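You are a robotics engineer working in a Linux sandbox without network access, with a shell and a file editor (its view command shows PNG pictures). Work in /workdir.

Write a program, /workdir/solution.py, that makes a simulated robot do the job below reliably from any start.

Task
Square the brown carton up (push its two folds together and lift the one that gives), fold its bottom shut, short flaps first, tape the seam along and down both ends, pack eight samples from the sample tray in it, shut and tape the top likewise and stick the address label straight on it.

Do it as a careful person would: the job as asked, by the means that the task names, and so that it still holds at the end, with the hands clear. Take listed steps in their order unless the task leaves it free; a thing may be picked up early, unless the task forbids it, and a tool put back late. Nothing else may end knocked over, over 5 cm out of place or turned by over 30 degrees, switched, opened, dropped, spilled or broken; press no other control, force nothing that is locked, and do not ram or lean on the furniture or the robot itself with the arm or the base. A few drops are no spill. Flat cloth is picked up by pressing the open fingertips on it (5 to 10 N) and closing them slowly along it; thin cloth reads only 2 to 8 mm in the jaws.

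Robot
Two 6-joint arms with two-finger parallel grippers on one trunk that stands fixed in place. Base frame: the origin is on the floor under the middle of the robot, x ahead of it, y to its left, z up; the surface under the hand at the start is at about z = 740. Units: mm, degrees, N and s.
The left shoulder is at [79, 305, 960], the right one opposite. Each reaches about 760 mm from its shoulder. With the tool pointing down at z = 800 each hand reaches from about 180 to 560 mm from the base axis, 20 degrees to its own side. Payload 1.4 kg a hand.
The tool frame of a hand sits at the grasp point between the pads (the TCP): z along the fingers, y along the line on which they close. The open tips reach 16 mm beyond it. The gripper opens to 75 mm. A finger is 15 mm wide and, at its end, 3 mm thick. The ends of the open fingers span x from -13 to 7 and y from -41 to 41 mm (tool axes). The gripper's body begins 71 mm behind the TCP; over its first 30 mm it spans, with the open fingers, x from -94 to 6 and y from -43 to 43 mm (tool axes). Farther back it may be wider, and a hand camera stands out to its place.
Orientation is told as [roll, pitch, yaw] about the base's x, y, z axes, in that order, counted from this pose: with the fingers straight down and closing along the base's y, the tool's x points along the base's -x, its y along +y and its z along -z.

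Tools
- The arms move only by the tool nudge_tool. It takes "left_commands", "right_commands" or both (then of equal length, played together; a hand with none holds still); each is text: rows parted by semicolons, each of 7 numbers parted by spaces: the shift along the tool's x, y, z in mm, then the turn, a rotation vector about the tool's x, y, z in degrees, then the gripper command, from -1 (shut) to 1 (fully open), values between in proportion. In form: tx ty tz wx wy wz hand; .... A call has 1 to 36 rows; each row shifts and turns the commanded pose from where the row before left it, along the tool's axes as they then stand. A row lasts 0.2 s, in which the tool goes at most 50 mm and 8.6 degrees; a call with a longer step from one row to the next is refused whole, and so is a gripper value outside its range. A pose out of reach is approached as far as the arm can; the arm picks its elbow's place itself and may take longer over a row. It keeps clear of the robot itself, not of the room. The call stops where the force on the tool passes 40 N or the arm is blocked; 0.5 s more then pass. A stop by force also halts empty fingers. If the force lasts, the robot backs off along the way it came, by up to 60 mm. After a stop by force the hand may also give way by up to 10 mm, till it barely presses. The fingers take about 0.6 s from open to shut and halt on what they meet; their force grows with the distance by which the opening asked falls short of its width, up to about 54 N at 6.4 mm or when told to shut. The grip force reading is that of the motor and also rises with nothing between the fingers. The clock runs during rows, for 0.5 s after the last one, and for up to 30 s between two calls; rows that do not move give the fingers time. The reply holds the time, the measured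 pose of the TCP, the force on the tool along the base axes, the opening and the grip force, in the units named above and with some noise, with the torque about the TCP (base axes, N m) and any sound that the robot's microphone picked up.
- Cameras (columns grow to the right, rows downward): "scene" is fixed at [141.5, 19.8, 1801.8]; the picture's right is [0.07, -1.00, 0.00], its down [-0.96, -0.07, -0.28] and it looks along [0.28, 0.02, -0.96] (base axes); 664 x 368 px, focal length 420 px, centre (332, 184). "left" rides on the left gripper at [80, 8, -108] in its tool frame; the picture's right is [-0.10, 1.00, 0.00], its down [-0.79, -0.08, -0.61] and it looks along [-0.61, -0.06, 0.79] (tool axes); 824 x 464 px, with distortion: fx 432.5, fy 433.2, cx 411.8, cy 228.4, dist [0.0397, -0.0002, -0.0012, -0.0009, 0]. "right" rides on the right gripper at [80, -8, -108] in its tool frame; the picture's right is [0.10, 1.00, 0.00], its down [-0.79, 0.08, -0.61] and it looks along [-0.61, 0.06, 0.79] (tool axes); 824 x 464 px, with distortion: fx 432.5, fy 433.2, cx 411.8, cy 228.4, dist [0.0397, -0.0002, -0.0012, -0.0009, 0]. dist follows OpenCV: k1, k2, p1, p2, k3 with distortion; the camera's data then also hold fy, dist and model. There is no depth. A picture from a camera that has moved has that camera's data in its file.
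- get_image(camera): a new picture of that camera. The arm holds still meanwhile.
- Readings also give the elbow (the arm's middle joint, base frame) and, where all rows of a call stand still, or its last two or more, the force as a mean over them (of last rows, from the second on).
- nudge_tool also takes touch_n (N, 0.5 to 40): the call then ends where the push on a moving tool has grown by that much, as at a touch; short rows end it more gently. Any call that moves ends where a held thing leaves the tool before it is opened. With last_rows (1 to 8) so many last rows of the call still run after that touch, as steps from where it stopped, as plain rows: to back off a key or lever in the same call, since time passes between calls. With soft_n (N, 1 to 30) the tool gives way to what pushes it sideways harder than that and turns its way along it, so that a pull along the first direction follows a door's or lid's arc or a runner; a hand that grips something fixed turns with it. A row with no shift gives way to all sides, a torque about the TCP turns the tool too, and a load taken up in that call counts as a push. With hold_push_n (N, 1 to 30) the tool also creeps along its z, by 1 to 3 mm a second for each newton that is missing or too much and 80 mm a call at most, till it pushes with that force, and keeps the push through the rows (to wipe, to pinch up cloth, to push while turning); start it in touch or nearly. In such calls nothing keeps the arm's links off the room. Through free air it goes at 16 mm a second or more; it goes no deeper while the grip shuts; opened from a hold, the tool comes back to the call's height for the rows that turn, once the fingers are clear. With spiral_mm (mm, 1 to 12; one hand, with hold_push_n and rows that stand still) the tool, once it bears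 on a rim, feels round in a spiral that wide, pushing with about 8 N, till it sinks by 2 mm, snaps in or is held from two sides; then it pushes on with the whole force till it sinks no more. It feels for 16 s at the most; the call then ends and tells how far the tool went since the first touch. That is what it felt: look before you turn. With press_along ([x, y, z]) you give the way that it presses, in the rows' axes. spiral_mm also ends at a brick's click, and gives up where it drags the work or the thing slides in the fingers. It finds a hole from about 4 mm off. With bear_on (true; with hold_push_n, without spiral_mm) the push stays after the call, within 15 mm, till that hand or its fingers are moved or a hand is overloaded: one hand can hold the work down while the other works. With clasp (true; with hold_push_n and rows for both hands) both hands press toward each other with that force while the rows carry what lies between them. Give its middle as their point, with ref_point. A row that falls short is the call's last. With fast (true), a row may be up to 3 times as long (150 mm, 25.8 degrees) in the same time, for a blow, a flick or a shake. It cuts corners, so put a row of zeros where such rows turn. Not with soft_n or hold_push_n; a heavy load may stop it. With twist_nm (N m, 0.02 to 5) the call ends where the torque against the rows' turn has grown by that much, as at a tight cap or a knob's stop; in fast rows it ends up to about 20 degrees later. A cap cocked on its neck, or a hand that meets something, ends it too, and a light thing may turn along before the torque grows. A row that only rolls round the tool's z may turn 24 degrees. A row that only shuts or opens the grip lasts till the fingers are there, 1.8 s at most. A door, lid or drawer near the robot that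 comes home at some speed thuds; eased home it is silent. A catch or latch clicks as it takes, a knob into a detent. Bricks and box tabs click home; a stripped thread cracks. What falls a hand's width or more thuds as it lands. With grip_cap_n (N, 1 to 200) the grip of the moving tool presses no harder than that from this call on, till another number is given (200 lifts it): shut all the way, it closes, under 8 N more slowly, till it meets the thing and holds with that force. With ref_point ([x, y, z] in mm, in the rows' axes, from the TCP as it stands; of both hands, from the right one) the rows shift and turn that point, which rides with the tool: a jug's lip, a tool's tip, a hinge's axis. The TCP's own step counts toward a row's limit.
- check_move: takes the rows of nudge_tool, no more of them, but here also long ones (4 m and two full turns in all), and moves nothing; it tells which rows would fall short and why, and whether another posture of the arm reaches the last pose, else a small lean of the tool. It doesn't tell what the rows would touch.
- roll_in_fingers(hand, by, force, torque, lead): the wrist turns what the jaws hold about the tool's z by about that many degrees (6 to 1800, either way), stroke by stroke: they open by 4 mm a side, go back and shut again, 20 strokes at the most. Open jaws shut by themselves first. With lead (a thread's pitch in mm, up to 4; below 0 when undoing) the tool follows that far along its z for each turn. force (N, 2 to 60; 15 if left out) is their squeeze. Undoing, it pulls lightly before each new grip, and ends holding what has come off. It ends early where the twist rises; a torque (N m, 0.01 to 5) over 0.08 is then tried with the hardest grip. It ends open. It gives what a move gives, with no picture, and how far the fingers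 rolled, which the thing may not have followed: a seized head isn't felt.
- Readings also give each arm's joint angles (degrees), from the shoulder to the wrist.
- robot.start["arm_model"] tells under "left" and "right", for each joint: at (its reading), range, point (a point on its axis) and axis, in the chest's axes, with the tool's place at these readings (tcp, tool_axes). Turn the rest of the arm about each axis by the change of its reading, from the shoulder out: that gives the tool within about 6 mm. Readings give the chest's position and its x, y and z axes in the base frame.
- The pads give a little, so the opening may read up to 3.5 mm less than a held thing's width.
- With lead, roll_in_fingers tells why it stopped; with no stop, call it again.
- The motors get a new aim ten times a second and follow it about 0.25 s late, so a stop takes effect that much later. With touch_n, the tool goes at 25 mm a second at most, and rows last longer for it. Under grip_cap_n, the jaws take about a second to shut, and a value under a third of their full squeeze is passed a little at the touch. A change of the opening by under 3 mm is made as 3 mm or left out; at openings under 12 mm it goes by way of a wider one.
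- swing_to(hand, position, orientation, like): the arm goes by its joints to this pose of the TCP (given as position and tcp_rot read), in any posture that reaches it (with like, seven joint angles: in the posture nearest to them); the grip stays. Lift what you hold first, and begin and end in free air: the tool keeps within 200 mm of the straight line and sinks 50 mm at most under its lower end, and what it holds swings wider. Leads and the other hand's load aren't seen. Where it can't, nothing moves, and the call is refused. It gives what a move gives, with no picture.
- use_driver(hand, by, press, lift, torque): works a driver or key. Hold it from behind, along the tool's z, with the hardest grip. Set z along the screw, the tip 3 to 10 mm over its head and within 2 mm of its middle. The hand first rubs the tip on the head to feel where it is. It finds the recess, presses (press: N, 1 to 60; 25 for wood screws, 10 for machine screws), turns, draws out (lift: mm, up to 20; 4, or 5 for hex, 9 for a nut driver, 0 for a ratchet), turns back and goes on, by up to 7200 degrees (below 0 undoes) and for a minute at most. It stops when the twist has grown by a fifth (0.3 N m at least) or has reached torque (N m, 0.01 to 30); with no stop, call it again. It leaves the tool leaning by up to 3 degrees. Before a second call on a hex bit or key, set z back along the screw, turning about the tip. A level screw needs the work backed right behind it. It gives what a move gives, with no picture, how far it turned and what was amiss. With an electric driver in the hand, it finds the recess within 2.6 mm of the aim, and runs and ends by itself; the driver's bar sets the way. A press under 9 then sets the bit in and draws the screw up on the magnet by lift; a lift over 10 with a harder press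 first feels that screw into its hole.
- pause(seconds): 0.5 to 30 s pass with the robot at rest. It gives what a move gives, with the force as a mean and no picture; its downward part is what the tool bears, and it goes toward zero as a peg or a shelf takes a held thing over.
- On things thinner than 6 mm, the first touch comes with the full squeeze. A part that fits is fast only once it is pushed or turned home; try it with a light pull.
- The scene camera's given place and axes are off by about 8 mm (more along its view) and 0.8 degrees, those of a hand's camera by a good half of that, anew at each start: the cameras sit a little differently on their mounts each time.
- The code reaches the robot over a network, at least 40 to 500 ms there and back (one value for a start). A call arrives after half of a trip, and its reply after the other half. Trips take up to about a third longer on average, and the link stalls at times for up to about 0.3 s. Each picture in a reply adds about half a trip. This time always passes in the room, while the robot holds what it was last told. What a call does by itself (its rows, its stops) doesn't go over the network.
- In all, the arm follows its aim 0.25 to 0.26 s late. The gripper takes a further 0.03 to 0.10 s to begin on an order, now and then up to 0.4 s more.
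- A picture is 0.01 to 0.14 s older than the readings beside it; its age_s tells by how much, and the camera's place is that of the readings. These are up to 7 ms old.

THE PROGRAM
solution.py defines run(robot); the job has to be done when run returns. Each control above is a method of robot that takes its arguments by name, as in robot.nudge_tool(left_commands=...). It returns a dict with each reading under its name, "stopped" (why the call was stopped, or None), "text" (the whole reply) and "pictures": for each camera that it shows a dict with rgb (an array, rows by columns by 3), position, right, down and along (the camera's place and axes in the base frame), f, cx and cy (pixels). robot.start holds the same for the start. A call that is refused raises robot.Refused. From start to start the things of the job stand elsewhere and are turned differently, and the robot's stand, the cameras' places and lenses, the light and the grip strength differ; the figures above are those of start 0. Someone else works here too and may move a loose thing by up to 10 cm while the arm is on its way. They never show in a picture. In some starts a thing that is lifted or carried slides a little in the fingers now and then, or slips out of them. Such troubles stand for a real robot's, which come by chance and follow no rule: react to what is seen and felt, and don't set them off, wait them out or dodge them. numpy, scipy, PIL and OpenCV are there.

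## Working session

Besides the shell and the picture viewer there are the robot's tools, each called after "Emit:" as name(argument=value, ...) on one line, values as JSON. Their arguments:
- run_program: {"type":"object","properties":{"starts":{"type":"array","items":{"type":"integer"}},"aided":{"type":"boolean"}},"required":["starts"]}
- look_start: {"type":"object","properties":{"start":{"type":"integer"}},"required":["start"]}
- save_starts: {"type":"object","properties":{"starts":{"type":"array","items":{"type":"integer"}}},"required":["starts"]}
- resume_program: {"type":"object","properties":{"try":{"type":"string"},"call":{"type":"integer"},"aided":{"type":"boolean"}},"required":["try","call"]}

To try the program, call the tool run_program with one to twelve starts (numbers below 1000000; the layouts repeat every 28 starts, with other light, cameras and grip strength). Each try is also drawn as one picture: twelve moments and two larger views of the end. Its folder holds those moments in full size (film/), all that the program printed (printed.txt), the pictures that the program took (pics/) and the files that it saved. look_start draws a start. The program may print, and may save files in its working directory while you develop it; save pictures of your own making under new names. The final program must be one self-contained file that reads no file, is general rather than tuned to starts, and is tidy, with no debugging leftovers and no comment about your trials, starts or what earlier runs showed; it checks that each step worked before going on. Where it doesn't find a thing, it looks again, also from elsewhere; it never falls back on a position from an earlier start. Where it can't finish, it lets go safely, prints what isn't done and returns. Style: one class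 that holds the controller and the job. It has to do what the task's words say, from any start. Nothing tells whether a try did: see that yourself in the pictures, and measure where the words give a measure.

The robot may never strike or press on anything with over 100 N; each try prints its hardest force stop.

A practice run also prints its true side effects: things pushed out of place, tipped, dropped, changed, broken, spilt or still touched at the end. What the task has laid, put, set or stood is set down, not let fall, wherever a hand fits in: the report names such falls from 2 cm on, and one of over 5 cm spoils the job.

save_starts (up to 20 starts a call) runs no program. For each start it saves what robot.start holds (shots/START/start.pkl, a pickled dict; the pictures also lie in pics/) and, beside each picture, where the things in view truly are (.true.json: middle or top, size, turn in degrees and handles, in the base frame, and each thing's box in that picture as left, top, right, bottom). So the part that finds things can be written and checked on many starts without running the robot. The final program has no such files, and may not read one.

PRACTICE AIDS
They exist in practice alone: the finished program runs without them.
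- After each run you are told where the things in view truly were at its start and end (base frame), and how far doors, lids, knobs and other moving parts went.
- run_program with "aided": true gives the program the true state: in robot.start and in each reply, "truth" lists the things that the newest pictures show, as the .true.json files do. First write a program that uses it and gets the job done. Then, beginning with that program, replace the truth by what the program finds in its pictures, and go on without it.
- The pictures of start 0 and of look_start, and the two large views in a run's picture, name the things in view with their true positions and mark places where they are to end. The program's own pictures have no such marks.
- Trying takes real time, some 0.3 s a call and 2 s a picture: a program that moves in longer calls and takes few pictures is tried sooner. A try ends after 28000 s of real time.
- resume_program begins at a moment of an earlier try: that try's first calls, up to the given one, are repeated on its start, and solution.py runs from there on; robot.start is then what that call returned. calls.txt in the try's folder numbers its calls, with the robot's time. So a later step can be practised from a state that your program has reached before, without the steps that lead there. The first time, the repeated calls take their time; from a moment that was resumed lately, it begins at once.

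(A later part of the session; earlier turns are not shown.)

```bash
cd /workdir && ls src dev | head -80 && cat src/i_pack.py
```

```text
dev:
arms.py
b.sh
base.py
cal1.py
cal2.py
cal3.py
calls.py
check.py
cnt.py
ctl.py
dry.py
dry2.py
e1.py
e10.py
e11.py
e12.py
e13.py
e14.py
e15.py
e16.py
e17.py
e18.py
e19.py
e2.py
e20.py
e21.py
e22.py
e3.py
e4.py
e5.py
e6.py
e7.py
e8.py
e9.py
ed.py
entry.py
g.py
gd.py
gun.py
h.py
held.py
hook.py
hook0.py
hook22.py
hook_label.py
hook_pack.py
hook_plain.py
inside.py
jars.py
lab.py
lay.py
layouts.pkl
mk.py
mont.py
mounts.pkl
off.py
orig.py
pic.py
pitch.py
q.py
show.sh
slot.py
smoke.py
split.py
sq.py
stray.py
third.py
tips.py
troll.py
up.py
v.py
walls.py
wrap.py

src:
a_math.py
b_shapes.py
c_vision.py
d_ctl.py

    # Packing

    def face_left_arm(self, side, turn):
        """Set the carton's length in line with the left arm, or turned from that, by the flap on this side."""
        middle = self.spot_near(375, -15)
        self.bring(altered(MID_FLAP, side=side), middle, outward('left', middle) + turn, 15)

    def at_sample(self, foot, attitude, tilt, grip):
        """A goal for the foot of a sample that is held by its top, with the fingers tilted forward."""
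        R = ry(-tilt) @ DOWN
        return pose(foot, attitude @ R, grip, TIP + vec(-3, 0, -30) @ R)

    def strain(self, goal):
        """How far a goal of the left hand lies beyond its joints' ranges or its tray, or too near to anything."""
        q = solve('left', goal.p, goal.R)
        points = goal.p + np.vstack([*hand_bodies(goal.grip), block((-94, -44, 6, 50), (-43, 43), (-101,))]) @ goal.R.T
        beside = abs((points - self.carton.middle) @ rz(self.carton.heading)) - (LONG, WIDE, TALL + FLAP)
        faults = (max(*(LOW + 3 - q), *(q - HIGH + 3)), crowding(goal), TABLE + 14 - points[:, 2].min(),
                  14 - beside.max(1).min(), points[:, 1].max() - self.trays['left'][:, 1].max())
        return np.maximum(faults, 0).sum()

    def ways_up(self):
        """Ways to set the stray sample on the tray: best on its foot, else with its cap toward the arm."""
        rim, stray = self.trays['left'], self.stray
        for tilt in np.outer((-1, 1), (10, 25, 40, 50, 58, 66, 74, 90, 110, 130, 140)).flat:
            start = min((pose(stray.middle, stray.attitude @ rz(spin) @ ry(tilt) @ DOWN, 68, 8 * Z)
                         for spin in range(0, 360, 10)), key=self.strain)
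            effort = self.strain(start)
            for spot, heading, rest in product(0.6 * rim.mean(0) + 0.4 * rim[:4], range(-120, 151, 15),
                                               (-90, -20, 0, 20, 90)):
                middle = vec(*spot, SAMPLE_TOP - 48 + 23 * (cos(rest) + abs(sin(rest))))
                end = pose(middle, rz(heading) @ ry(rest + tilt) @ DOWN, 68, 8 * Z)
                cap = rz(heading - outward('left', middle)) @ ry(rest) @ Z
                yield effort + self.strain(end) + abs(rest) / 9 + 4 * cap[0], start, end

    def stand_up(self):
        """Look at the stray sample from near, and bring it back to the tray."""
        views = []
        self.park('right')
        for around in (-30, 5, 40):
            self.travel(left=self.vantage('left', self.stray.middle, 350, 62, around))
            views.append(self.look('left'))
        self.stray = self.find_stray(views)
        expect(self.stray, 'the stray sample does not show from near')
        _, start, end = min(self.ways_up(), key=lambda way: way[0])
        self.take('left', Record(name='stray sample', home=start, width=43, squeeze=25, lift=95, weight=0.6,
                                 middle=TIP, points=start.at + block(*[(-25, 25)] * 3)))
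        self.load['left'].home = end
        self.put_back('left')
        self.look_around()

    def take_sample(self, slot):
        """Take a standing sample by its top, with the hand turned to keep clear of the trunk and the other samples."""
        def cramp(goal):
            tips = goal.p + block((0,), (-34, 34), (8,)) @ goal.R.T
            return crowding(goal) + sum(max(0, 36 - norm((tips - other)[:, :2]).min()) for other in others)
        for _ in range(4):
            if self.stray and not self.things['sample']:
                self.stand_up()
        sample = self.thing('sample', slot.rank)
        self.things['sample'] = [other for other in self.things['sample'] if other is not sample]
        others = self.things['sample'] + ([self.stray.middle] if self.stray else [])
        home = min((self.at_sample(vec(*sample[:2], SAMPLE_TOP - 46), rz(outward('left', sample) - turn), slot.tilt, 64)
                    for turn in sorted(range(-70, 71, 10), key=abs)), key=cramp)
        self.take('left', Record(name='sample', place=sample, home=home, width=43, squeeze=25, lift=95, weight=0.6,
                                 middle=TIP, points=home.at + drum(0, 0, 23, (0, 46)) @ home.R))

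    def sits_well(self, tilt):
        """Whether the sample sits in the fingers as it should."""
        def cap(along, across, up, pitch):
            return [foot + (vec(along, across, up) + drum(0, 0, 22.6, (36.5, 46)) @ ry(pitch).T) @ meant.R @ R.T]
        meant, view = self.at_sample(NONE, np.eye(3), tilt, 0), self.look('left')
        foot, R = self.where('left', meant.at)
        view.free[:] = True
        off, agreed = fit([view], 'red', cap, np.zeros(4), vec(20, 4, 15, 15))
        return agreed > 0.45 and np.all(abs(off) < (9, 5, 10, 10))

    def pack(self, slot):
        """Stand a sample in a slot. The hand just fits in the carton, so its tilt sets the place along it."""
        def at(across, up, tilt=slot.enter, grip=0, ahead=0):
            along = ahead + np.interp(tilt, (0, 11, 22, 36, 42), (1, 22, 43, 64, 75))
            foot = self.carton.middle + M @ vec(along, slot.side * across, up - TALL + BOARD)
            return self.at_sample(foot, M @ rx(6 * slot.side) @ ry(slot.tilt - tilt), slot.tilt, grip)
        self.take_sample(slot)
        M = rz(wrap(self.carton.heading, 180))
        self.travel(left=at(22, 208))
        self.check_hold('left')
        expect(self.tries > 1 or self.sits_well(slot.tilt), 'the sample has slid in the fingers')
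        try:
            self.move(step=10, left=[at(28, 68), at(34, 55)])
            for ahead in (0, 6, 12):
                self.move(step=10, left=at(34, 9, ahead=ahead))
                self.move(step=4, turn=2, left=[at(34, 9, slot.end, ahead=ahead / 3), at(34, 3, slot.end)])
                if (self.lag('left') @ M)[0] > -12:
                    break
        finally:
            self.delivered = not self.holds('left')
        self.load['left'], self.delivered = None, True
        self.jaws('left', 53)
        self.move(step=10, left=[at(34, 28, slot.end, 53), at(24, 63, slot.tilt, 53), at(22, 178, slot.tilt, 53)])
        self.find_carton()

    def count_samples(self):
        above, views = self.vantage('left', self.carton.middle, 305, 88, -100), []
        for aside in (-10, 35):
            self.travel(right=self.posture('right', HOME), left=shifted(above, aside * above.R[:, 1]))
            views.append(self.look('left'))
        caps = [cap for cap in spot(views, 'sample', 12, 0.3) if self.packed(cap)]
        self.insist(len(caps) >= 8, 'fewer than eight samples stand in the carton')

    # Labelling

    def at_label(self, point, heading, tilt, grip=0):
        return pose(point, rz(heading) @ ry(tilt) @ rz(30) @ np.column_stack([Y, Z, X]), grip)

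    def take_label(self):
        label = self.thing('label')
        goal = self.at_label(vec(*label[:2], LABEL_HEIGHT) - 43 * rz(label[2]) @ X, label[2], 30, 30)
        self.travel(right=shifted(goal, vec(0, 40, 50)))
        self.move(step=8, right=[shifted(goal, vec(-22, 0, 40)), shifted(goal, -22 * X), goal])
        self.jaws('right', 0, 15)
        self.move(step=5, right=shifted(goal, 100 * Z, grip=0))
        self.load['right'] = Record(name='label', home=None, width=0, weight=0, middle=TIP,
                                    points=TIP + block((0, 100), (-40, 40), (-65,)) @ goal.R)

    def lay_label(self):
        """Lay the label on the right flap, its drooping far end first, and hold that down while the fingers leave."""
        def at(along, up, grip=0):
            return self.at_label(self.on_carton(along, -34, BOARD + up), self.carton.heading, 27, grip)
        if not self.load['right']:
            self.take_label()
        self.travel(right=at(-26, 95))
        self.move(step=5, right=[at(-26, 52), at(-33, 35), at(-40, 20), at(-43, 8)])
        self.press(40, -25, 12)
        self.load['right'], self.delivered = None, True
        self.move(step=4, right=[at(-43, 11, 11)] * 3 + [at(-103, 17, 11)])
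        self.move(right=shifted(at(-110, 50, 11), -120 * Y))
        self.lift_off('left')

    def press_label(self):
        for along in (0, -42):
            self.press(along, -34, 8)
            self.lift_off('left')
        x, y, z = self.on_carton(0, -34, 1)
        label, agreed = fit(self.view_carton(), 'white', partial(label_shape, z=z), vec(x, y, self.carton.heading),
                            vec(15, 15, 8), 40)
        expect(agreed > 0.4 and abs(label[2] - self.carton.heading) < 5, 'the label is not straight on the carton')
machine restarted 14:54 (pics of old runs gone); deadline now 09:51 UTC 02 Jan
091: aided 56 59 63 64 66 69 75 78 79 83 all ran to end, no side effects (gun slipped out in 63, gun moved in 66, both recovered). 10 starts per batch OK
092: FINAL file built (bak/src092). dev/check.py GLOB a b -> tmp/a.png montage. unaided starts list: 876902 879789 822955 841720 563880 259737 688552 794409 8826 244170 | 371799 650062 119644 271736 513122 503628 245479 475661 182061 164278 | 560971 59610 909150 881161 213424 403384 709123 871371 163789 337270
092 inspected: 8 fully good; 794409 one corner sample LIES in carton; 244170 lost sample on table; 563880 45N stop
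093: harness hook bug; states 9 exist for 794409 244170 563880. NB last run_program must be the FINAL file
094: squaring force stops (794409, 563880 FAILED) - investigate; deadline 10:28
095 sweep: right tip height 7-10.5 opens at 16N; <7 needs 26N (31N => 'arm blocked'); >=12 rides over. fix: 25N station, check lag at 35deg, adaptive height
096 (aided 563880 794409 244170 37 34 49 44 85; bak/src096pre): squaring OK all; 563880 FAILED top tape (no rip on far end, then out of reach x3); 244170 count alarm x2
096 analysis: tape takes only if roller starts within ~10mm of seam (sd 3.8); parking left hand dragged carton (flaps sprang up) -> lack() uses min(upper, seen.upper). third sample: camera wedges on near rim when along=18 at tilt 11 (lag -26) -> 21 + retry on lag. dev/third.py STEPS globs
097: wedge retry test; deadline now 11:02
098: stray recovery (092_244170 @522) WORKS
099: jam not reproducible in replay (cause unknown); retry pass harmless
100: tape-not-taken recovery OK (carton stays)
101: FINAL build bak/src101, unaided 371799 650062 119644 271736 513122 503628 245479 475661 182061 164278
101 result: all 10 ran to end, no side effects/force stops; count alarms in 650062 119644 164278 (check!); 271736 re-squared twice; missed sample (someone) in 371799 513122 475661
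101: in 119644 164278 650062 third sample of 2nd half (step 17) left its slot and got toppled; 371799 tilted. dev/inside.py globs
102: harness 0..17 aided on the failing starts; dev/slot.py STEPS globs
```

```bash
cd /workdir && cat src/b_shapes.py && cat src/y_run.py && cat dev/mk.py && cat dev/slot.py
```

```text
def block(*spans):
    return np.array(list(product(*spans)), float)


def drum(x, y, radius, heights):
    return np.array([[x + radius * cos(a), y + radius * sin(a), z] for a in range(0, 360, 15) for z in heights])


def hand_bodies(opening):
    """Two fingers, the gripper's body, its motor and the camera, as convex bodies in the tool's frame."""
    finger = np.vstack([block((-6, 6), (0, 3), (16,)), block((-44, 7), (0, 16), (-42,)),
                        block((-92, 7), (0, 21), (-58, -71))]) + opening / 2 * Y
    return [finger, finger * vec(1, -1, 1), block((-94, 6), (-43, 43), (-71, -101)),
            block((-73, -15), (-29, 29), (-101, -195)), block((72, 104), (-24, 24), (-103, -135))]


def crowding(goal):
    """How far the hand's camera would come too near to the robot's trunk."""
    camera = goal.p + hand_bodies(0)[-1] @ goal.R.T
    return max(0, np.minimum(180 - camera[:, 0], 876 - camera[:, 2]).max())


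TABLE, SAMPLE_TOP, LABEL_HEIGHT, GUN_HEIGHT = 740.0, 791.0, 820.0, 774.0
# The carton: half its inner length and width, half its height between the long flaps' creases, a flap, the board.
LONG, WIDE, TALL, FLAP, BOARD = 110.0, 75.0, 56.5, 75.0, 3.5
# The tape gun as it lies, from its middle, with x toward its roller.
HANDLE, ROLLER, GUN_GRIP = vec(-55, -17, 0), vec(140, -50, 0), ry(-15) @ DOWN
# Where the fingers pinch a long flap: its side, the place along it and above its crease, and their slope.
RIGHT_FLAP, LEFT_FLAP = Record(side=-1, along=-82, up=36, slope=60), Record(side=1, along=-87, up=40, slope=72)
MID_FLAP, BENT_FLAP = Record(side=-1, along=0, up=42, slope=15), Record(side=-1, along=-84, up=40, slope=55)
# How the hands clasp the carton to tip it: the point on its left side, the tool's point that bears there (the heels
# of the fingers or their tips), the hand's lean, opening and push, and the x at which the carton is set down.
HEELS = vec(-92, 0, -58)
ONTO_TOP = Record(point=vec(-39, LONG + BOARD, 50), at=HEELS, lean=38, grip=12, force=16, x=410)
ONTO_END = Record(point=vec(-64, WIDE + BOARD, 26), at=HEELS, lean=38, grip=12, force=16, x=465)
ONTO_BOTTOM = Record(point=vec(-36, WIDE + BOARD, 0), at=vec(-5, 0, 16), lean=47, grip=50, force=7.5, x=419)
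# Where samples go, three on each short flap and two between them: the side of the seam, the fingers' tilt as they
# grip, enter and end, and the rank by distance of the sample that suits this tilt.
END_SLOTS = [Record(side=side, tilt=40, enter=36, end=42, rank=-1) for side in (-1, 1)]
END_SLOTS.append(Record(side=0, tilt=19, enter=11, end=22, rank=2))
MID_SLOTS = [Record(side=side, tilt=0, enter=0, end=0, rank=0) for side in (-1, 1)]


def laid(bodies, x, y, z, heading):
    return [vec(x, y, z) + body @ rz(heading).T for body in bodies]


def cap_shape(x, y, heading=0):
    return laid([drum(0, 0, 22.6, (-9.5, 0))], x, y, SAMPLE_TOP, heading)


def label_shape(x, y, heading, z=LABEL_HEIGHT):
    return laid([block((-57, 57), (-38, 38), (0,))], x, y, z, heading)


def gun_shape(x, y, heading):
    """The gun's red parts: its handle and the hub of its roll."""
    return laid([block((-151, -26), (-27.5, -6.5), (-15, 15)), drum(36, 9, 37.3, (25,))], x, y, GUN_HEIGHT, heading)


def boards(corner, upper, lower):
    """The carton about its middle, x along its length. Its flaps' angles go: right, far end, left, near end."""
    corners = block((-1, 1), (-1, 1))[[0, 2, 3, 1]] @ [LONG * X, WIDE * rz(corner) @ X]
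    parts = []
    for k, ends in enumerate(np.stack([corners, np.roll(corners, -1, 0)], 1)):
        along = unit(ends[1] - ends[0])
        out = np.cross(along, Z)
        middle, half = ends.mean(0) + BOARD / 2 * out, norm(ends[1] - ends[0]) / 2
        parts.append(middle + block((-half, half), (-BOARD / 2, BOARD / 2), (-TALL, TALL)) @ [along, out, Z])
        for up, angle in ((Z, upper[k]), (-Z, lower[k])):
            axes = [along, cos(angle) * out + sin(angle) * up, cos(angle) * up - sin(angle) * out]
            parts.append(middle + (TALL - k % 2 * BOARD) * up
                         + block((2 - half, half - 2), (-BOARD / 2, BOARD / 2), (0, FLAP)) @ axes)
    return parts


def carton_shape(carton):
    """The carton as it rests on the table: on its lower 'flaps', on a long 'side' or on an 'end'."""
    attitude = {'flaps': np.eye(3), 'side': rx(90), 'end': ry(90) @ rz(90 - carton.corner)}[carton.on]
    parts = np.array(boards(carton.corner, carton.upper, carton.lower)) @ attitude.T
    return laid(parts, *carton.middle[:2], TABLE - parts[..., 2].min(), carton.heading)


def on_flap(carton, hold, grip, down=0):
    M = rz(carton.heading)
    flap = M @ rx(hold.side * carton.upper[1 + hold.side])
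    crease = carton.middle + M @ (vec(hold.along, 0, TALL - down) + hold.side * WIDE * rz(carton.corner) @ X)
    return pose(crease + flap @ vec(0, hold.side * BOARD / 2, hold.up), flap @ ry(-hold.slope) @ DOWN, grip)


def flat_carton(x, y, heading):
    return Record(middle=vec(x, y, TABLE), heading=heading, corner=2, on='side', upper=np.zeros(4), lower=np.zeros(4))


def flat_shape(x, y, heading):
    return carton_shape(flat_carton(x, y, heading))

    # The job

    def steps(self):
        long_flaps = [self.fold_right_flap, self.fold_left_flap]
        one_end = [partial(self.pack, slot) for slot in END_SLOTS]
        parts = {
            'finding the things': [self.survey],
            'squaring the carton': [self.square_up],
            'folding its bottom': [partial(self.tip_over, ONTO_TOP, on='flaps', heading=90),
                                   partial(self.fold_short_flaps, 150), *long_flaps],
            'taping its bottom': [partial(self.tape, 385)],
            'turning it over': [partial(self.tip_over, ONTO_END, on='end', heading=0),
                                partial(self.tip_over, ONTO_BOTTOM, on='flaps', heading=0, corner=90,
                                        upper=np.zeros(4), lower=np.full(4, 90.0))],
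            'packing the samples': [partial(self.face_left_arm, -1, 0), *one_end,
                                    partial(self.face_left_arm, -1, 90), partial(self.face_left_arm, 1, 180), *one_end,
                                    *[partial(self.pack, slot) for slot in MID_SLOTS], self.count_samples],
            'folding its top': [lambda: self.bring(altered(MID_FLAP, side=1), self.spot_near(410, 0), 90, 12),
                                partial(self.fold_short_flaps, 145), *long_flaps],
            'taping its top': [partial(self.tape, 415)],
            'sticking the label on': [self.lay_label, self.press_label]}
        return [(name, step) for name, steps in parts.items() for step in steps]

    def attempt(self, step):
        """Do a step. After a mishap, free the hands, look, and begin anew, unless the step's load is delivered."""
        self.delivered = False
        for self.tries in range(4):
            try:
                if self.tries:
                    self.back_off()
                if self.tries and self.carton:
                    self.look_around()
                return self.delivered or step()
            except (RuntimeError, self.robot.Refused) as trouble:
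                print(f'Mishap: {trouble}')
        raise RuntimeError('a step failed time and again')

    def insist(self, fine, flaw):
        """Begin the step anew for a flaw; tell of one that stays, and go on."""
        expect(fine or self.tries > 1, flaw)
        if not fine:
            self.flaws.append(flaw)

    def work(self):
        steps = self.steps()
        try:
            while steps:
                self.attempt(steps[0][1])
                steps.pop(0)
            print('The carton is packed, taped and labelled', *self.flaws, sep=', but ')
        except Exception as trouble:
            print(f'Stopped, as {trouble}. Not done:', ', '.join(dict(steps)))
        with suppress(Exception):
            self.back_off()


def run(robot):
    Packer(robot).work()
# mk.py final | mk.py FIRST LAST [run-folder-glob]   (resume: state after stage FIRST-1 of that run)
import sys, glob, pickle, base64, zlib, os
os.chdir('/workdir'); src = ''.join(open(f).read() for f in sorted(glob.glob('src/*.py')))
if sys.argv[1] != 'final':
    a, b = int(sys.argv[1]), int(sys.argv[2]); st = None
    if a:
        d = glob.glob('runs/' + sys.argv[3])[0]; raw = pickle.load(open(d + '/states.pkl', 'rb'))[a - 1]; st = base64.b64encode(zlib.compress(raw)); print('resume', d, 'call', pickle.loads(raw)[0])
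    src += open('dev/wrap.py').read() + 'FIRST, LAST, STATE = %d, %d, %r\nHOOK = %r\n' % (a, b, st, open('dev/hook.py').read())
open('solution.py', 'w').write(src); compile(src, 'solution.py', 'exec')
# slot.py STEPS globs: each call of a pack step in the true carton frame
exec(open('/workdir/dev/off.py').read())
import re
step=sys.argv[1].split(',')
for g in sys.argv[2:]:
  for d in sorted(glob.glob('runs/'+g)):
    D=data(d); L=open(d+'/log.txt').read()
    for m in re.finditer(r'== (\d+) pack #(\d+) ',L):
        if m[1] not in step: continue
        n0=int(m[2]); cs=[c for c in D if c['n']>n0 and c['at'].startswith('pack') and 'where' in c]; cs=[c for c in cs if c['n']<cs[0]['n']+12]; print(d[5:],m[1])
        for c in cs[1:]:
            T={t['name']:t for x in D if x['n']<=c['n'] for t in x['r'].get('truth',[])}; now={t['name']:t for t in c['r'].get('truth',[])}
            t=T.get('brown carton'); C=vec(*t['centre'])-76.75*rz(t['yaw'])@Y; M=rz(wrap(t['yaw'],180))
            p,R=c['where']['left']; G=c['goal']['left']; lag=(p-G['p']-G['R']@G['at'])@M
            S=[t for t in c['r'].get('truth',[]) if t['name']=='sample']; ref=p+23*Z if G['grip']==0 else ref
            s=min(S,key=lambda t:norm(vec(*t['centre'])-ref)) if S else None
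            print('  ',c['n'],'foot',I([*((p-C)@M)[:2],p[2]]),'lag',I(lag),'F',I(vec(*c['r']['left_force'])@M),'Qy %d'%(1000*(vec(*c['r']['left_torque'])@M)[1]),'w%.0f'%c['r']['left_grip_width'],s and 'T %s/%d'%(I([*((vec(*s['centre'])-C)@M)[:2],s['centre'][2]]),s.get('tilt',0)),' '.join('%s%.0f'%(k.split()[2][0],v['now']) for k,v in now.items() if 'top flap' in k))
```

```bash
cd /workdir && cat src/d_ctl.py && python3 dev/slot.py 12,17 '102_*'
```

```text
HOME = vec(0, 5, 95, 70, 90, 0)
SURVEY = np.array([
    (5, 25, 60, 70, 120, -100), (25, 40, 70, 65, 95, -95), (30, -5, 145, 40, 145, -90), (45, 0, 140, -5, 130, -95),
    (15, 0, 135, -55, 30, -85), (15, 25, 130, -45, 140, 85), (-25, 10, 105, 10, 35, -35), (10, 30, 85, 30, 35, -65),
    (30, 0, 120, 50, 40, -5), (-25, 0, 140, 10, 35, 45), (10, 35, 100, 10, 25, 105), (10, 45, 80, 55, 20, 95),
    (-25, 0, 110, 80, 40, 110), (40, 5, 105, 75, 95, 70), (25, 30, 80, 65, 125, 75), (25, 30, 70, 40, 105, 40)], float)


class Packer:
    """The controller and the job. A step that cannot be done raises RuntimeError."""

    def __init__(self, robot):
        self.robot = robot
        self.reply = robot.start
        self.heard = ''
        self.errors = {camera: np.zeros(len(ERROR_SIZES)) for camera in CAMERAS}
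        self.sent = {hand: solve(hand, *self.reading(hand)) for hand in HANDS}
        self.goal = {hand: self.posture(hand, self.sent[hand], 75) for hand in HANDS}
        self.grip = dict.fromkeys(HANDS, 75)
        self.load = dict.fromkeys(HANDS)
        self.balance = {camera: np.ones(3) for camera in CAMERAS}
        self.carton = self.seen = self.things = self.stray = self.trays = self.gun_place = None
        self.tries, self.delivered, self.flaws = 0, False, []
        self.mounts = {'scene': (robot.start['pictures']['scene']['position'],
                                 camera_axes(robot.start['pictures']['scene']))}
        for hand in HANDS:
            (p, R), shot = self.reading(hand), robot.start['pictures'][hand]
            self.mounts[hand] = R.T @ (shot['position'] - p), R.T @ camera_axes(shot)

    # Moving the arms

    def reading(self, hand):
        roll, pitch, yaw = self.reply[hand + '_tcp_rot']
        return vec(*self.reply[hand + '_position']), rz(yaw) @ ry(pitch) @ rx(roll) @ DOWN

    def where(self, hand, at=TIP):
        """The true place of a point of the tool, and the tool's axes."""
        q = solve(hand, *self.reading(hand))
        p, R = place(hand, q + GIVE * STIFFNESS * np.radians(q - self.sent[hand]), self.errors[hand])
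        return p + R @ at, R

    def lag(self, hand):
        """How far the tool is from its goal. A goal with a force is met only where something bears that force."""
        goal = self.goal[hand]
        return self.where(hand, goal.at)[0] - goal.p - goal.R @ goal.at

    def opening(self, hand):
        return self.reply[hand + '_grip_width']

    def posture(self, hand, q, grip=None):
        p, R = place(hand, q, self.errors[hand])
        return pose(p + R @ TIP, R, grip)

    def joints(self, hand, goal):
        """The readings that put the tool at a goal. Beyond a joint's range, its place counts for more than its turn."""
        errors, base = self.errors[hand], BASE[hand]
        tilt = rotation([*errors[9:11], 0])
        q = solve(hand, base + tilt.T @ (goal.p - base - errors[6:9]), tilt.T @ goal.R) - errors[:6]
        q -= sag(hand, q)
        if np.all((LOW < q) & (q < HIGH)):
            return q

        def fault(angles):
            p, R = place(hand, angles, errors)
            return np.r_[3 * (p - goal.p + (R - goal.R) @ goal.at), turn_of(R @ goal.R.T)]
        return least_squares(fault, np.clip(q, LOW + 1, HIGH - 1), bounds=(LOW, HIGH), ftol=1e-3, max_nfev=15).x

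    def command(self, hand, goal):
        """The angles to ask of the soft joints, so that they reach a goal under its force and the hand's load."""
        q = self.joints(hand, goal)
        p, R, points, axes = chain(hand, q)
        moments = np.cross(p + R @ goal.at - points, goal.force)
        if self.load[hand]:
            moments += np.cross(p + R @ self.load[hand].middle - points, self.load[hand].weight * Z)
        return np.clip(q + (axes * moments).sum(1) / 1000 * (np.degrees(1 / STIFFNESS) + GIVE), LOW - 1, HIGH + 1)

    def note(self, reply):
        self.reply = reply
        self.heard += ' '.join(line for line in reply['text'].splitlines() if line.startswith('heard'))

    def wait(self, seconds):
        self.note(self.robot.pause(seconds=seconds))

    def anchor(self, hand, q):
        """Go to a posture by an absolute move, so that the pose from which the rows count is known."""
        p, R, _, _ = chain(hand, q)
        M = R @ DOWN
        angles = [bearing((M[2, 2], M[2, 1])), -np.degrees(np.arcsin(M[2, 0])), bearing(M[:, 0])]
        self.note(self.robot.swing_to(hand=hand, position=p.tolist(), orientation=vec(*angles).tolist(),
                                      like=np.insert(q, 2, 0).tolist()))
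        self.sent[hand], self.goal[hand] = q, self.posture(hand, q)

    def play(self, paths, **options):
        """Play a list of goals for each hand, a row or more for each goal."""
        rows = {hand: [] for hand in paths}
        for k in range(max(map(len, paths.values()))):
            ends, count = {}, 0
            for hand, path in paths.items():
                goal = self.goal[hand] = path[min(k, len(path) - 1)]
                self.grip[hand] = self.grip[hand] if goal.grip is None else goal.grip
                ends[hand] = self.command(hand, goal)
                step = row(hand, self.sent[hand], ends[hand])
                count = max(count, norm(step[:3]) / 42, norm(step[3:]) / 7.5)
            for hand, end in ends.items():
                angles = np.linspace(self.sent[hand], end, int(count) + 2)
                rows[hand] += [' '.join(f'{v:.4f}' for v in (*row(hand, a, b), self.grip[hand] / 37.5 - 1))
                               for a, b in zip(angles, angles[1:])]
                self.sent[hand] = end
        for k in range(0, max(map(len, rows.values())), 36):
            self.note(self.robot.nudge_tool(**{hand + '_commands': ';'.join(rows[hand][k:k + 36]) for hand in rows},
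                                            **options))
            trouble = self.reply['stopped'] or ' '.join(key for key in self.reply if 'out of reach' in key)
            if trouble:
                for hand in paths:
                    self.sent[hand] = solve(hand, *self.reading(hand))
                    self.goal[hand] = self.posture(hand, self.sent[hand])
                raise RuntimeError(trouble)

    def move(self, step=20, turn=6, cap=None, **goals):
        """Go straight through each hand's goal or list of goals, by at most `step` mm and `turn` degrees a row."""
        lists = {hand: [self.goal[hand]] + (way if isinstance(way, list) else [way]) for hand, way in goals.items()}
        paths = {hand: [] for hand in goals}
        for k in range(1, min(map(len, lists.values()))):
            legs = {hand: way[k - 1:k + 1] for hand, way in lists.items()}
            count = max(max(norm(b.p - a.p + (b.R - a.R) @ b.at) / step, norm(turn_of(a.R.T @ b.R)) / turn,
                            norm(b.force - a.force) / 3) for a, b in legs.values())
            for hand, (a, b) in legs.items():
                paths[hand] += [between(a, b, t) for t in shares(count)]
        self.play(paths, **({'grip_cap_n': cap} if cap else {}))

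    def jaws(self, hand, opening, cap=None):
        """Set the jaws where the hand stands; tells how far open they stay."""
        self.move(cap=cap, **{hand: [altered(self.goal[hand], grip=opening)] * 4})
        return self.opening(hand)

    def both(self, goal, stations, **options):
        """Move both hands through goal(hand, *station) for each station."""
        self.move(**{hand: [goal(hand, *station) for station in stations] for hand in HANDS}, **options)

    def lack(self, hand, goal, heights=LABEL_HEIGHT + 15):
        """How far the hand and its load would have to rise to clear all on the table, also flaps that spring back."""
        points = np.vstack(hand_bodies(self.grip[hand]) + ([self.load[hand].points] if self.load[hand] else []))
        points = goal.p + points @ goal.R.T
        if self.carton:
            axes, sprung = rz(self.carton.heading), np.minimum(self.carton.upper, self.seen.upper)
            corners, local = np.vstack(carton_shape(altered(self.carton, upper=sprung))) @ axes, points @ axes
            away = norm((local - np.clip(local, corners.min(0), corners.max(0)))[:, :2])
            heights = np.maximum(heights, corners[:, 2].max() + 18 - 8 * np.maximum(away - 22, 0))
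        return max(0, np.max(heights - points[:, 2]))

    def travel(self, **goals):
        """Swing the hands to goals in free air, over whatever is in the way."""
        ends = {hand: (self.joints(hand, self.goal[hand]), self.joints(hand, goal)) for hand, goal in goals.items()}
        count = int(max(abs(b - a).max() for a, b in ends.values()) / 5) + 3
        paths = {}
        for hand, goal in goals.items():
            way = [self.posture(hand, q) for q in np.linspace(*ends[hand], count)]
            lack = np.array([self.lack(hand, station) for station in way])
            lack = np.max([lack, np.r_[lack[1:], 0], np.r_[0, lack[:-1]]], axis=0)
            lift = np.minimum(np.maximum.accumulate(lack), np.maximum.accumulate(lack[::-1])[::-1])
            paths[hand] = [shifted(station, rise * Z, grip=goal.grip if k else None)
                           for k, (station, rise) in enumerate(zip(way, lift))] + [way[-1]]
        self.move(step=40, turn=7, **paths)

    def park(self, *hands):
        self.travel(**{hand: self.posture(hand, HOME) for hand in hands})

    def lift_off(self, hand):
        self.move(step=10, **{hand: [shifted(self.goal[hand]), shifted(self.goal[hand], 30 * Z)]})

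    def let_go(self, hand, opening, back):
        self.jaws(hand, opening)
        self.move(step=12, **{hand: shifted(self.goal[hand], back=back)})

    def take(self, hand, load):
        """Grip a thing from above, if it still lies where it was seen, and lift it."""
        self.travel(**{hand: shifted(load.home, 70 * Z)})
        if load.name in THINGS:
            seen, agreed = fit([self.look(hand)], *THINGS[load.name][:2], load.place, vec(10, 10, 5))
            expect(agreed > 0.4 and norm(seen - load.place) < 7, f'the {load.name} is not where it was')
        self.move(step=12, **{hand: load.home})
        expect(abs(self.jaws(hand, 0, load.squeeze) - load.width) < 5, f'the fingers missed the {load.name}')
        self.load[hand] = load
        self.move(step=15, **{hand: shifted(load.home, load.lift * Z, grip=0)})
        self.check_hold(hand)

    def holds(self, hand):
        return self.load[hand] and self.opening(hand) > self.load[hand].width - 5

    def check_hold(self, hand):
        expect(self.holds(hand), f'the {self.load[hand].name} slipped out of the fingers')

    def put_back(self, hand):
        home = self.load[hand].home
        self.travel(**{hand: shifted(home, self.load[hand].lift * Z, grip=0)})
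        self.move(**{hand: shifted(home, 25 * Z, grip=0)})
        self.move(step=5, **{hand: shifted(home, 2 * Z, grip=0)})
        self.load[hand] = None
        self.move(**{hand: shifted(home, 2 * Z, grip=0)})
        self.let_go(hand, home.grip - 8, 45)

    def back_off(self):
        """Stop pushing, lift both hands off the work, and put back what they carry."""
        self.load = {hand: self.load[hand] if self.holds(hand) else None for hand in HANDS}
        grips = {hand: 0 if self.load[hand] else min(self.opening(hand) + 8, 75) for hand in HANDS}
        self.move(**{hand: [shifted(self.goal[hand], grip=grips[hand])] * 4 for hand in HANDS})
        for hand in HANDS:
            self.park(hand)
            self.anchor(hand, HOME)
        for hand in HANDS:
            if self.load[hand] and self.load[hand].home:
                self.put_back(hand)
102_start119644 12
   295 foot 18,-7,801 lag 0,-1,0 F 0,0,0 Qy 0 w44 T 26,-1,826/8 b1 f1 r-0
   296 foot 19,-6,754 lag 1,0,0 F -1,1,1 Qy -6 w44 T 26,-2,780/8 b1
   297 foot 40,-7,748 lag 1,0,0 F 2,0,0 Qy 20 w44 T 42,-2,774/3 r-0
   298 foot 39,-6,748 lag 1,0,-1 F 1,-1,0 Qy 0 w53 T 43,-3,770/0 r-0
   299 foot 34,-5,922 lag 1,1,-1 F -3,-1,-1 Qy -35 w53 T 43,-3,770/0 r-0 b1 f1 l1
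102_start119644 17
   398 foot 38,-7,809 lag 16,-1,9 F 3,1,7 Qy -592 w44 T 43,-2,828/5 l-4 f1 b1 r-0
   399 foot 20,-1,756 lag -2,4,2 F 0,0,0 Qy 21 w45 T 33,1,781/18 b1 f1 l-2
   400 foot 43,-2,750 lag 1,3,2 F 2,0,0 Qy 21 w45 T 51,1,776/28 l-2 b1 f1
   401 foot 43,-3,749 lag 0,2,0 F -2,0,0 Qy -6 w53 T 51,1,776/28 l-2 b1 f1
   402 foot 37,-5,924 lag 0,1,1 F -4,1,-1 Qy -34 w53 T 51,1,776/28 l-2 b1 f1 r-0
102_start164278 12
   273 foot 21,-3,803 lag -1,0,3 F 0,0,0 Qy 7 w44 T 25,-4,825/8 b1 f1 r0
   274 foot 23,-4,756 lag 1,-1,2 F -1,1,1 Qy 20 w44 T 26,-4,779/8 b1
   275 foot 42,-4,750 lag -1,-1,1 F 1,0,1 Qy 22 w44 T 42,-4,772/3 r0
   276 foot 42,-4,749 lag -1,-1,1 F -2,0,0 Qy -21 w53 T 42,-5,770/1 r0
   277 foot 39,-3,924 lag 1,0,1 F -5,-1,-1 Qy -13 w53 T 42,-5,770/1 r0 b1 f1 l1
102_start164278 17
   341 foot 45,-1,807 lag 19,1,7 F 1,0,9 Qy -736 w44 T 48,-3,831/4 l-7 f1 b1 r0
   342 foot 24,-1,756 lag 0,0,2 F 0,1,0 Qy 20 w43 T 34,-2,792/16 f1 b1 l-2
   343 foot 43,-2,747 lag -2,0,-1 F 1,-1,1 Qy 49 w43 T 48,-4,785/27 l-2 f1 b1
   344 foot 45,-2,747 lag 0,0,-1 F -1,0,0 Qy -28 w53 T 55,-5,770/0 l-2 f1 b1
   345 foot 39,-2,923 lag 0,-1,0 F -4,-1,-2 Qy -20 w53 T 55,-5,770/0 l-2 f1 b1 r-0
102_start650062 12
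   337 foot 20,-6,803 lag 1,-1,3 F 0,0,1 Qy -7 w44 T 27,-2,825/8 b1 r0 f1
   338 foot 21,-6,756 lag 1,-1,2 F 0,0,0 Qy 0 w44 T 27,-2,778/8 
   339 foot 39,-6,748 lag -1,-1,0 F 1,0,1 Qy 14 w44 T 42,-1,771/3 
   340 foot 41,-6,748 lag 0,-1,0 F -3,0,1 Qy -34 w53 T 43,-1,770/0 
   341 foot 36,-5,922 lag 1,0,-1 F -3,0,-1 Qy -28 w53 T 43,-1,770/0 r-0 b1 f1 l1
102_start650062 17
   405 foot 36,-7,807 lag 13,-2,7 F -1,0,6 Qy -527 w44 T 43,-3,829/5 l-5 f1 b1
   406 foot 19,-3,756 lag -2,1,1 F 0,0,0 Qy 63 w44 T 35,0,781/22 
   407 foot 40,-4,750 lag -1,0,1 F -1,1,1 Qy 14 w44 T 51,-2,777/32 
   408 foot 39,-4,747 lag -2,0,-1 F 1,0,1 Qy 21 w53 T 52,-2,776/30 
   409 foot 35,-5,923 lag -1,0,0 F -5,-1,-1 Qy -21 w53 T 52,-2,776/30 l-1 f1 b1 r-0
```

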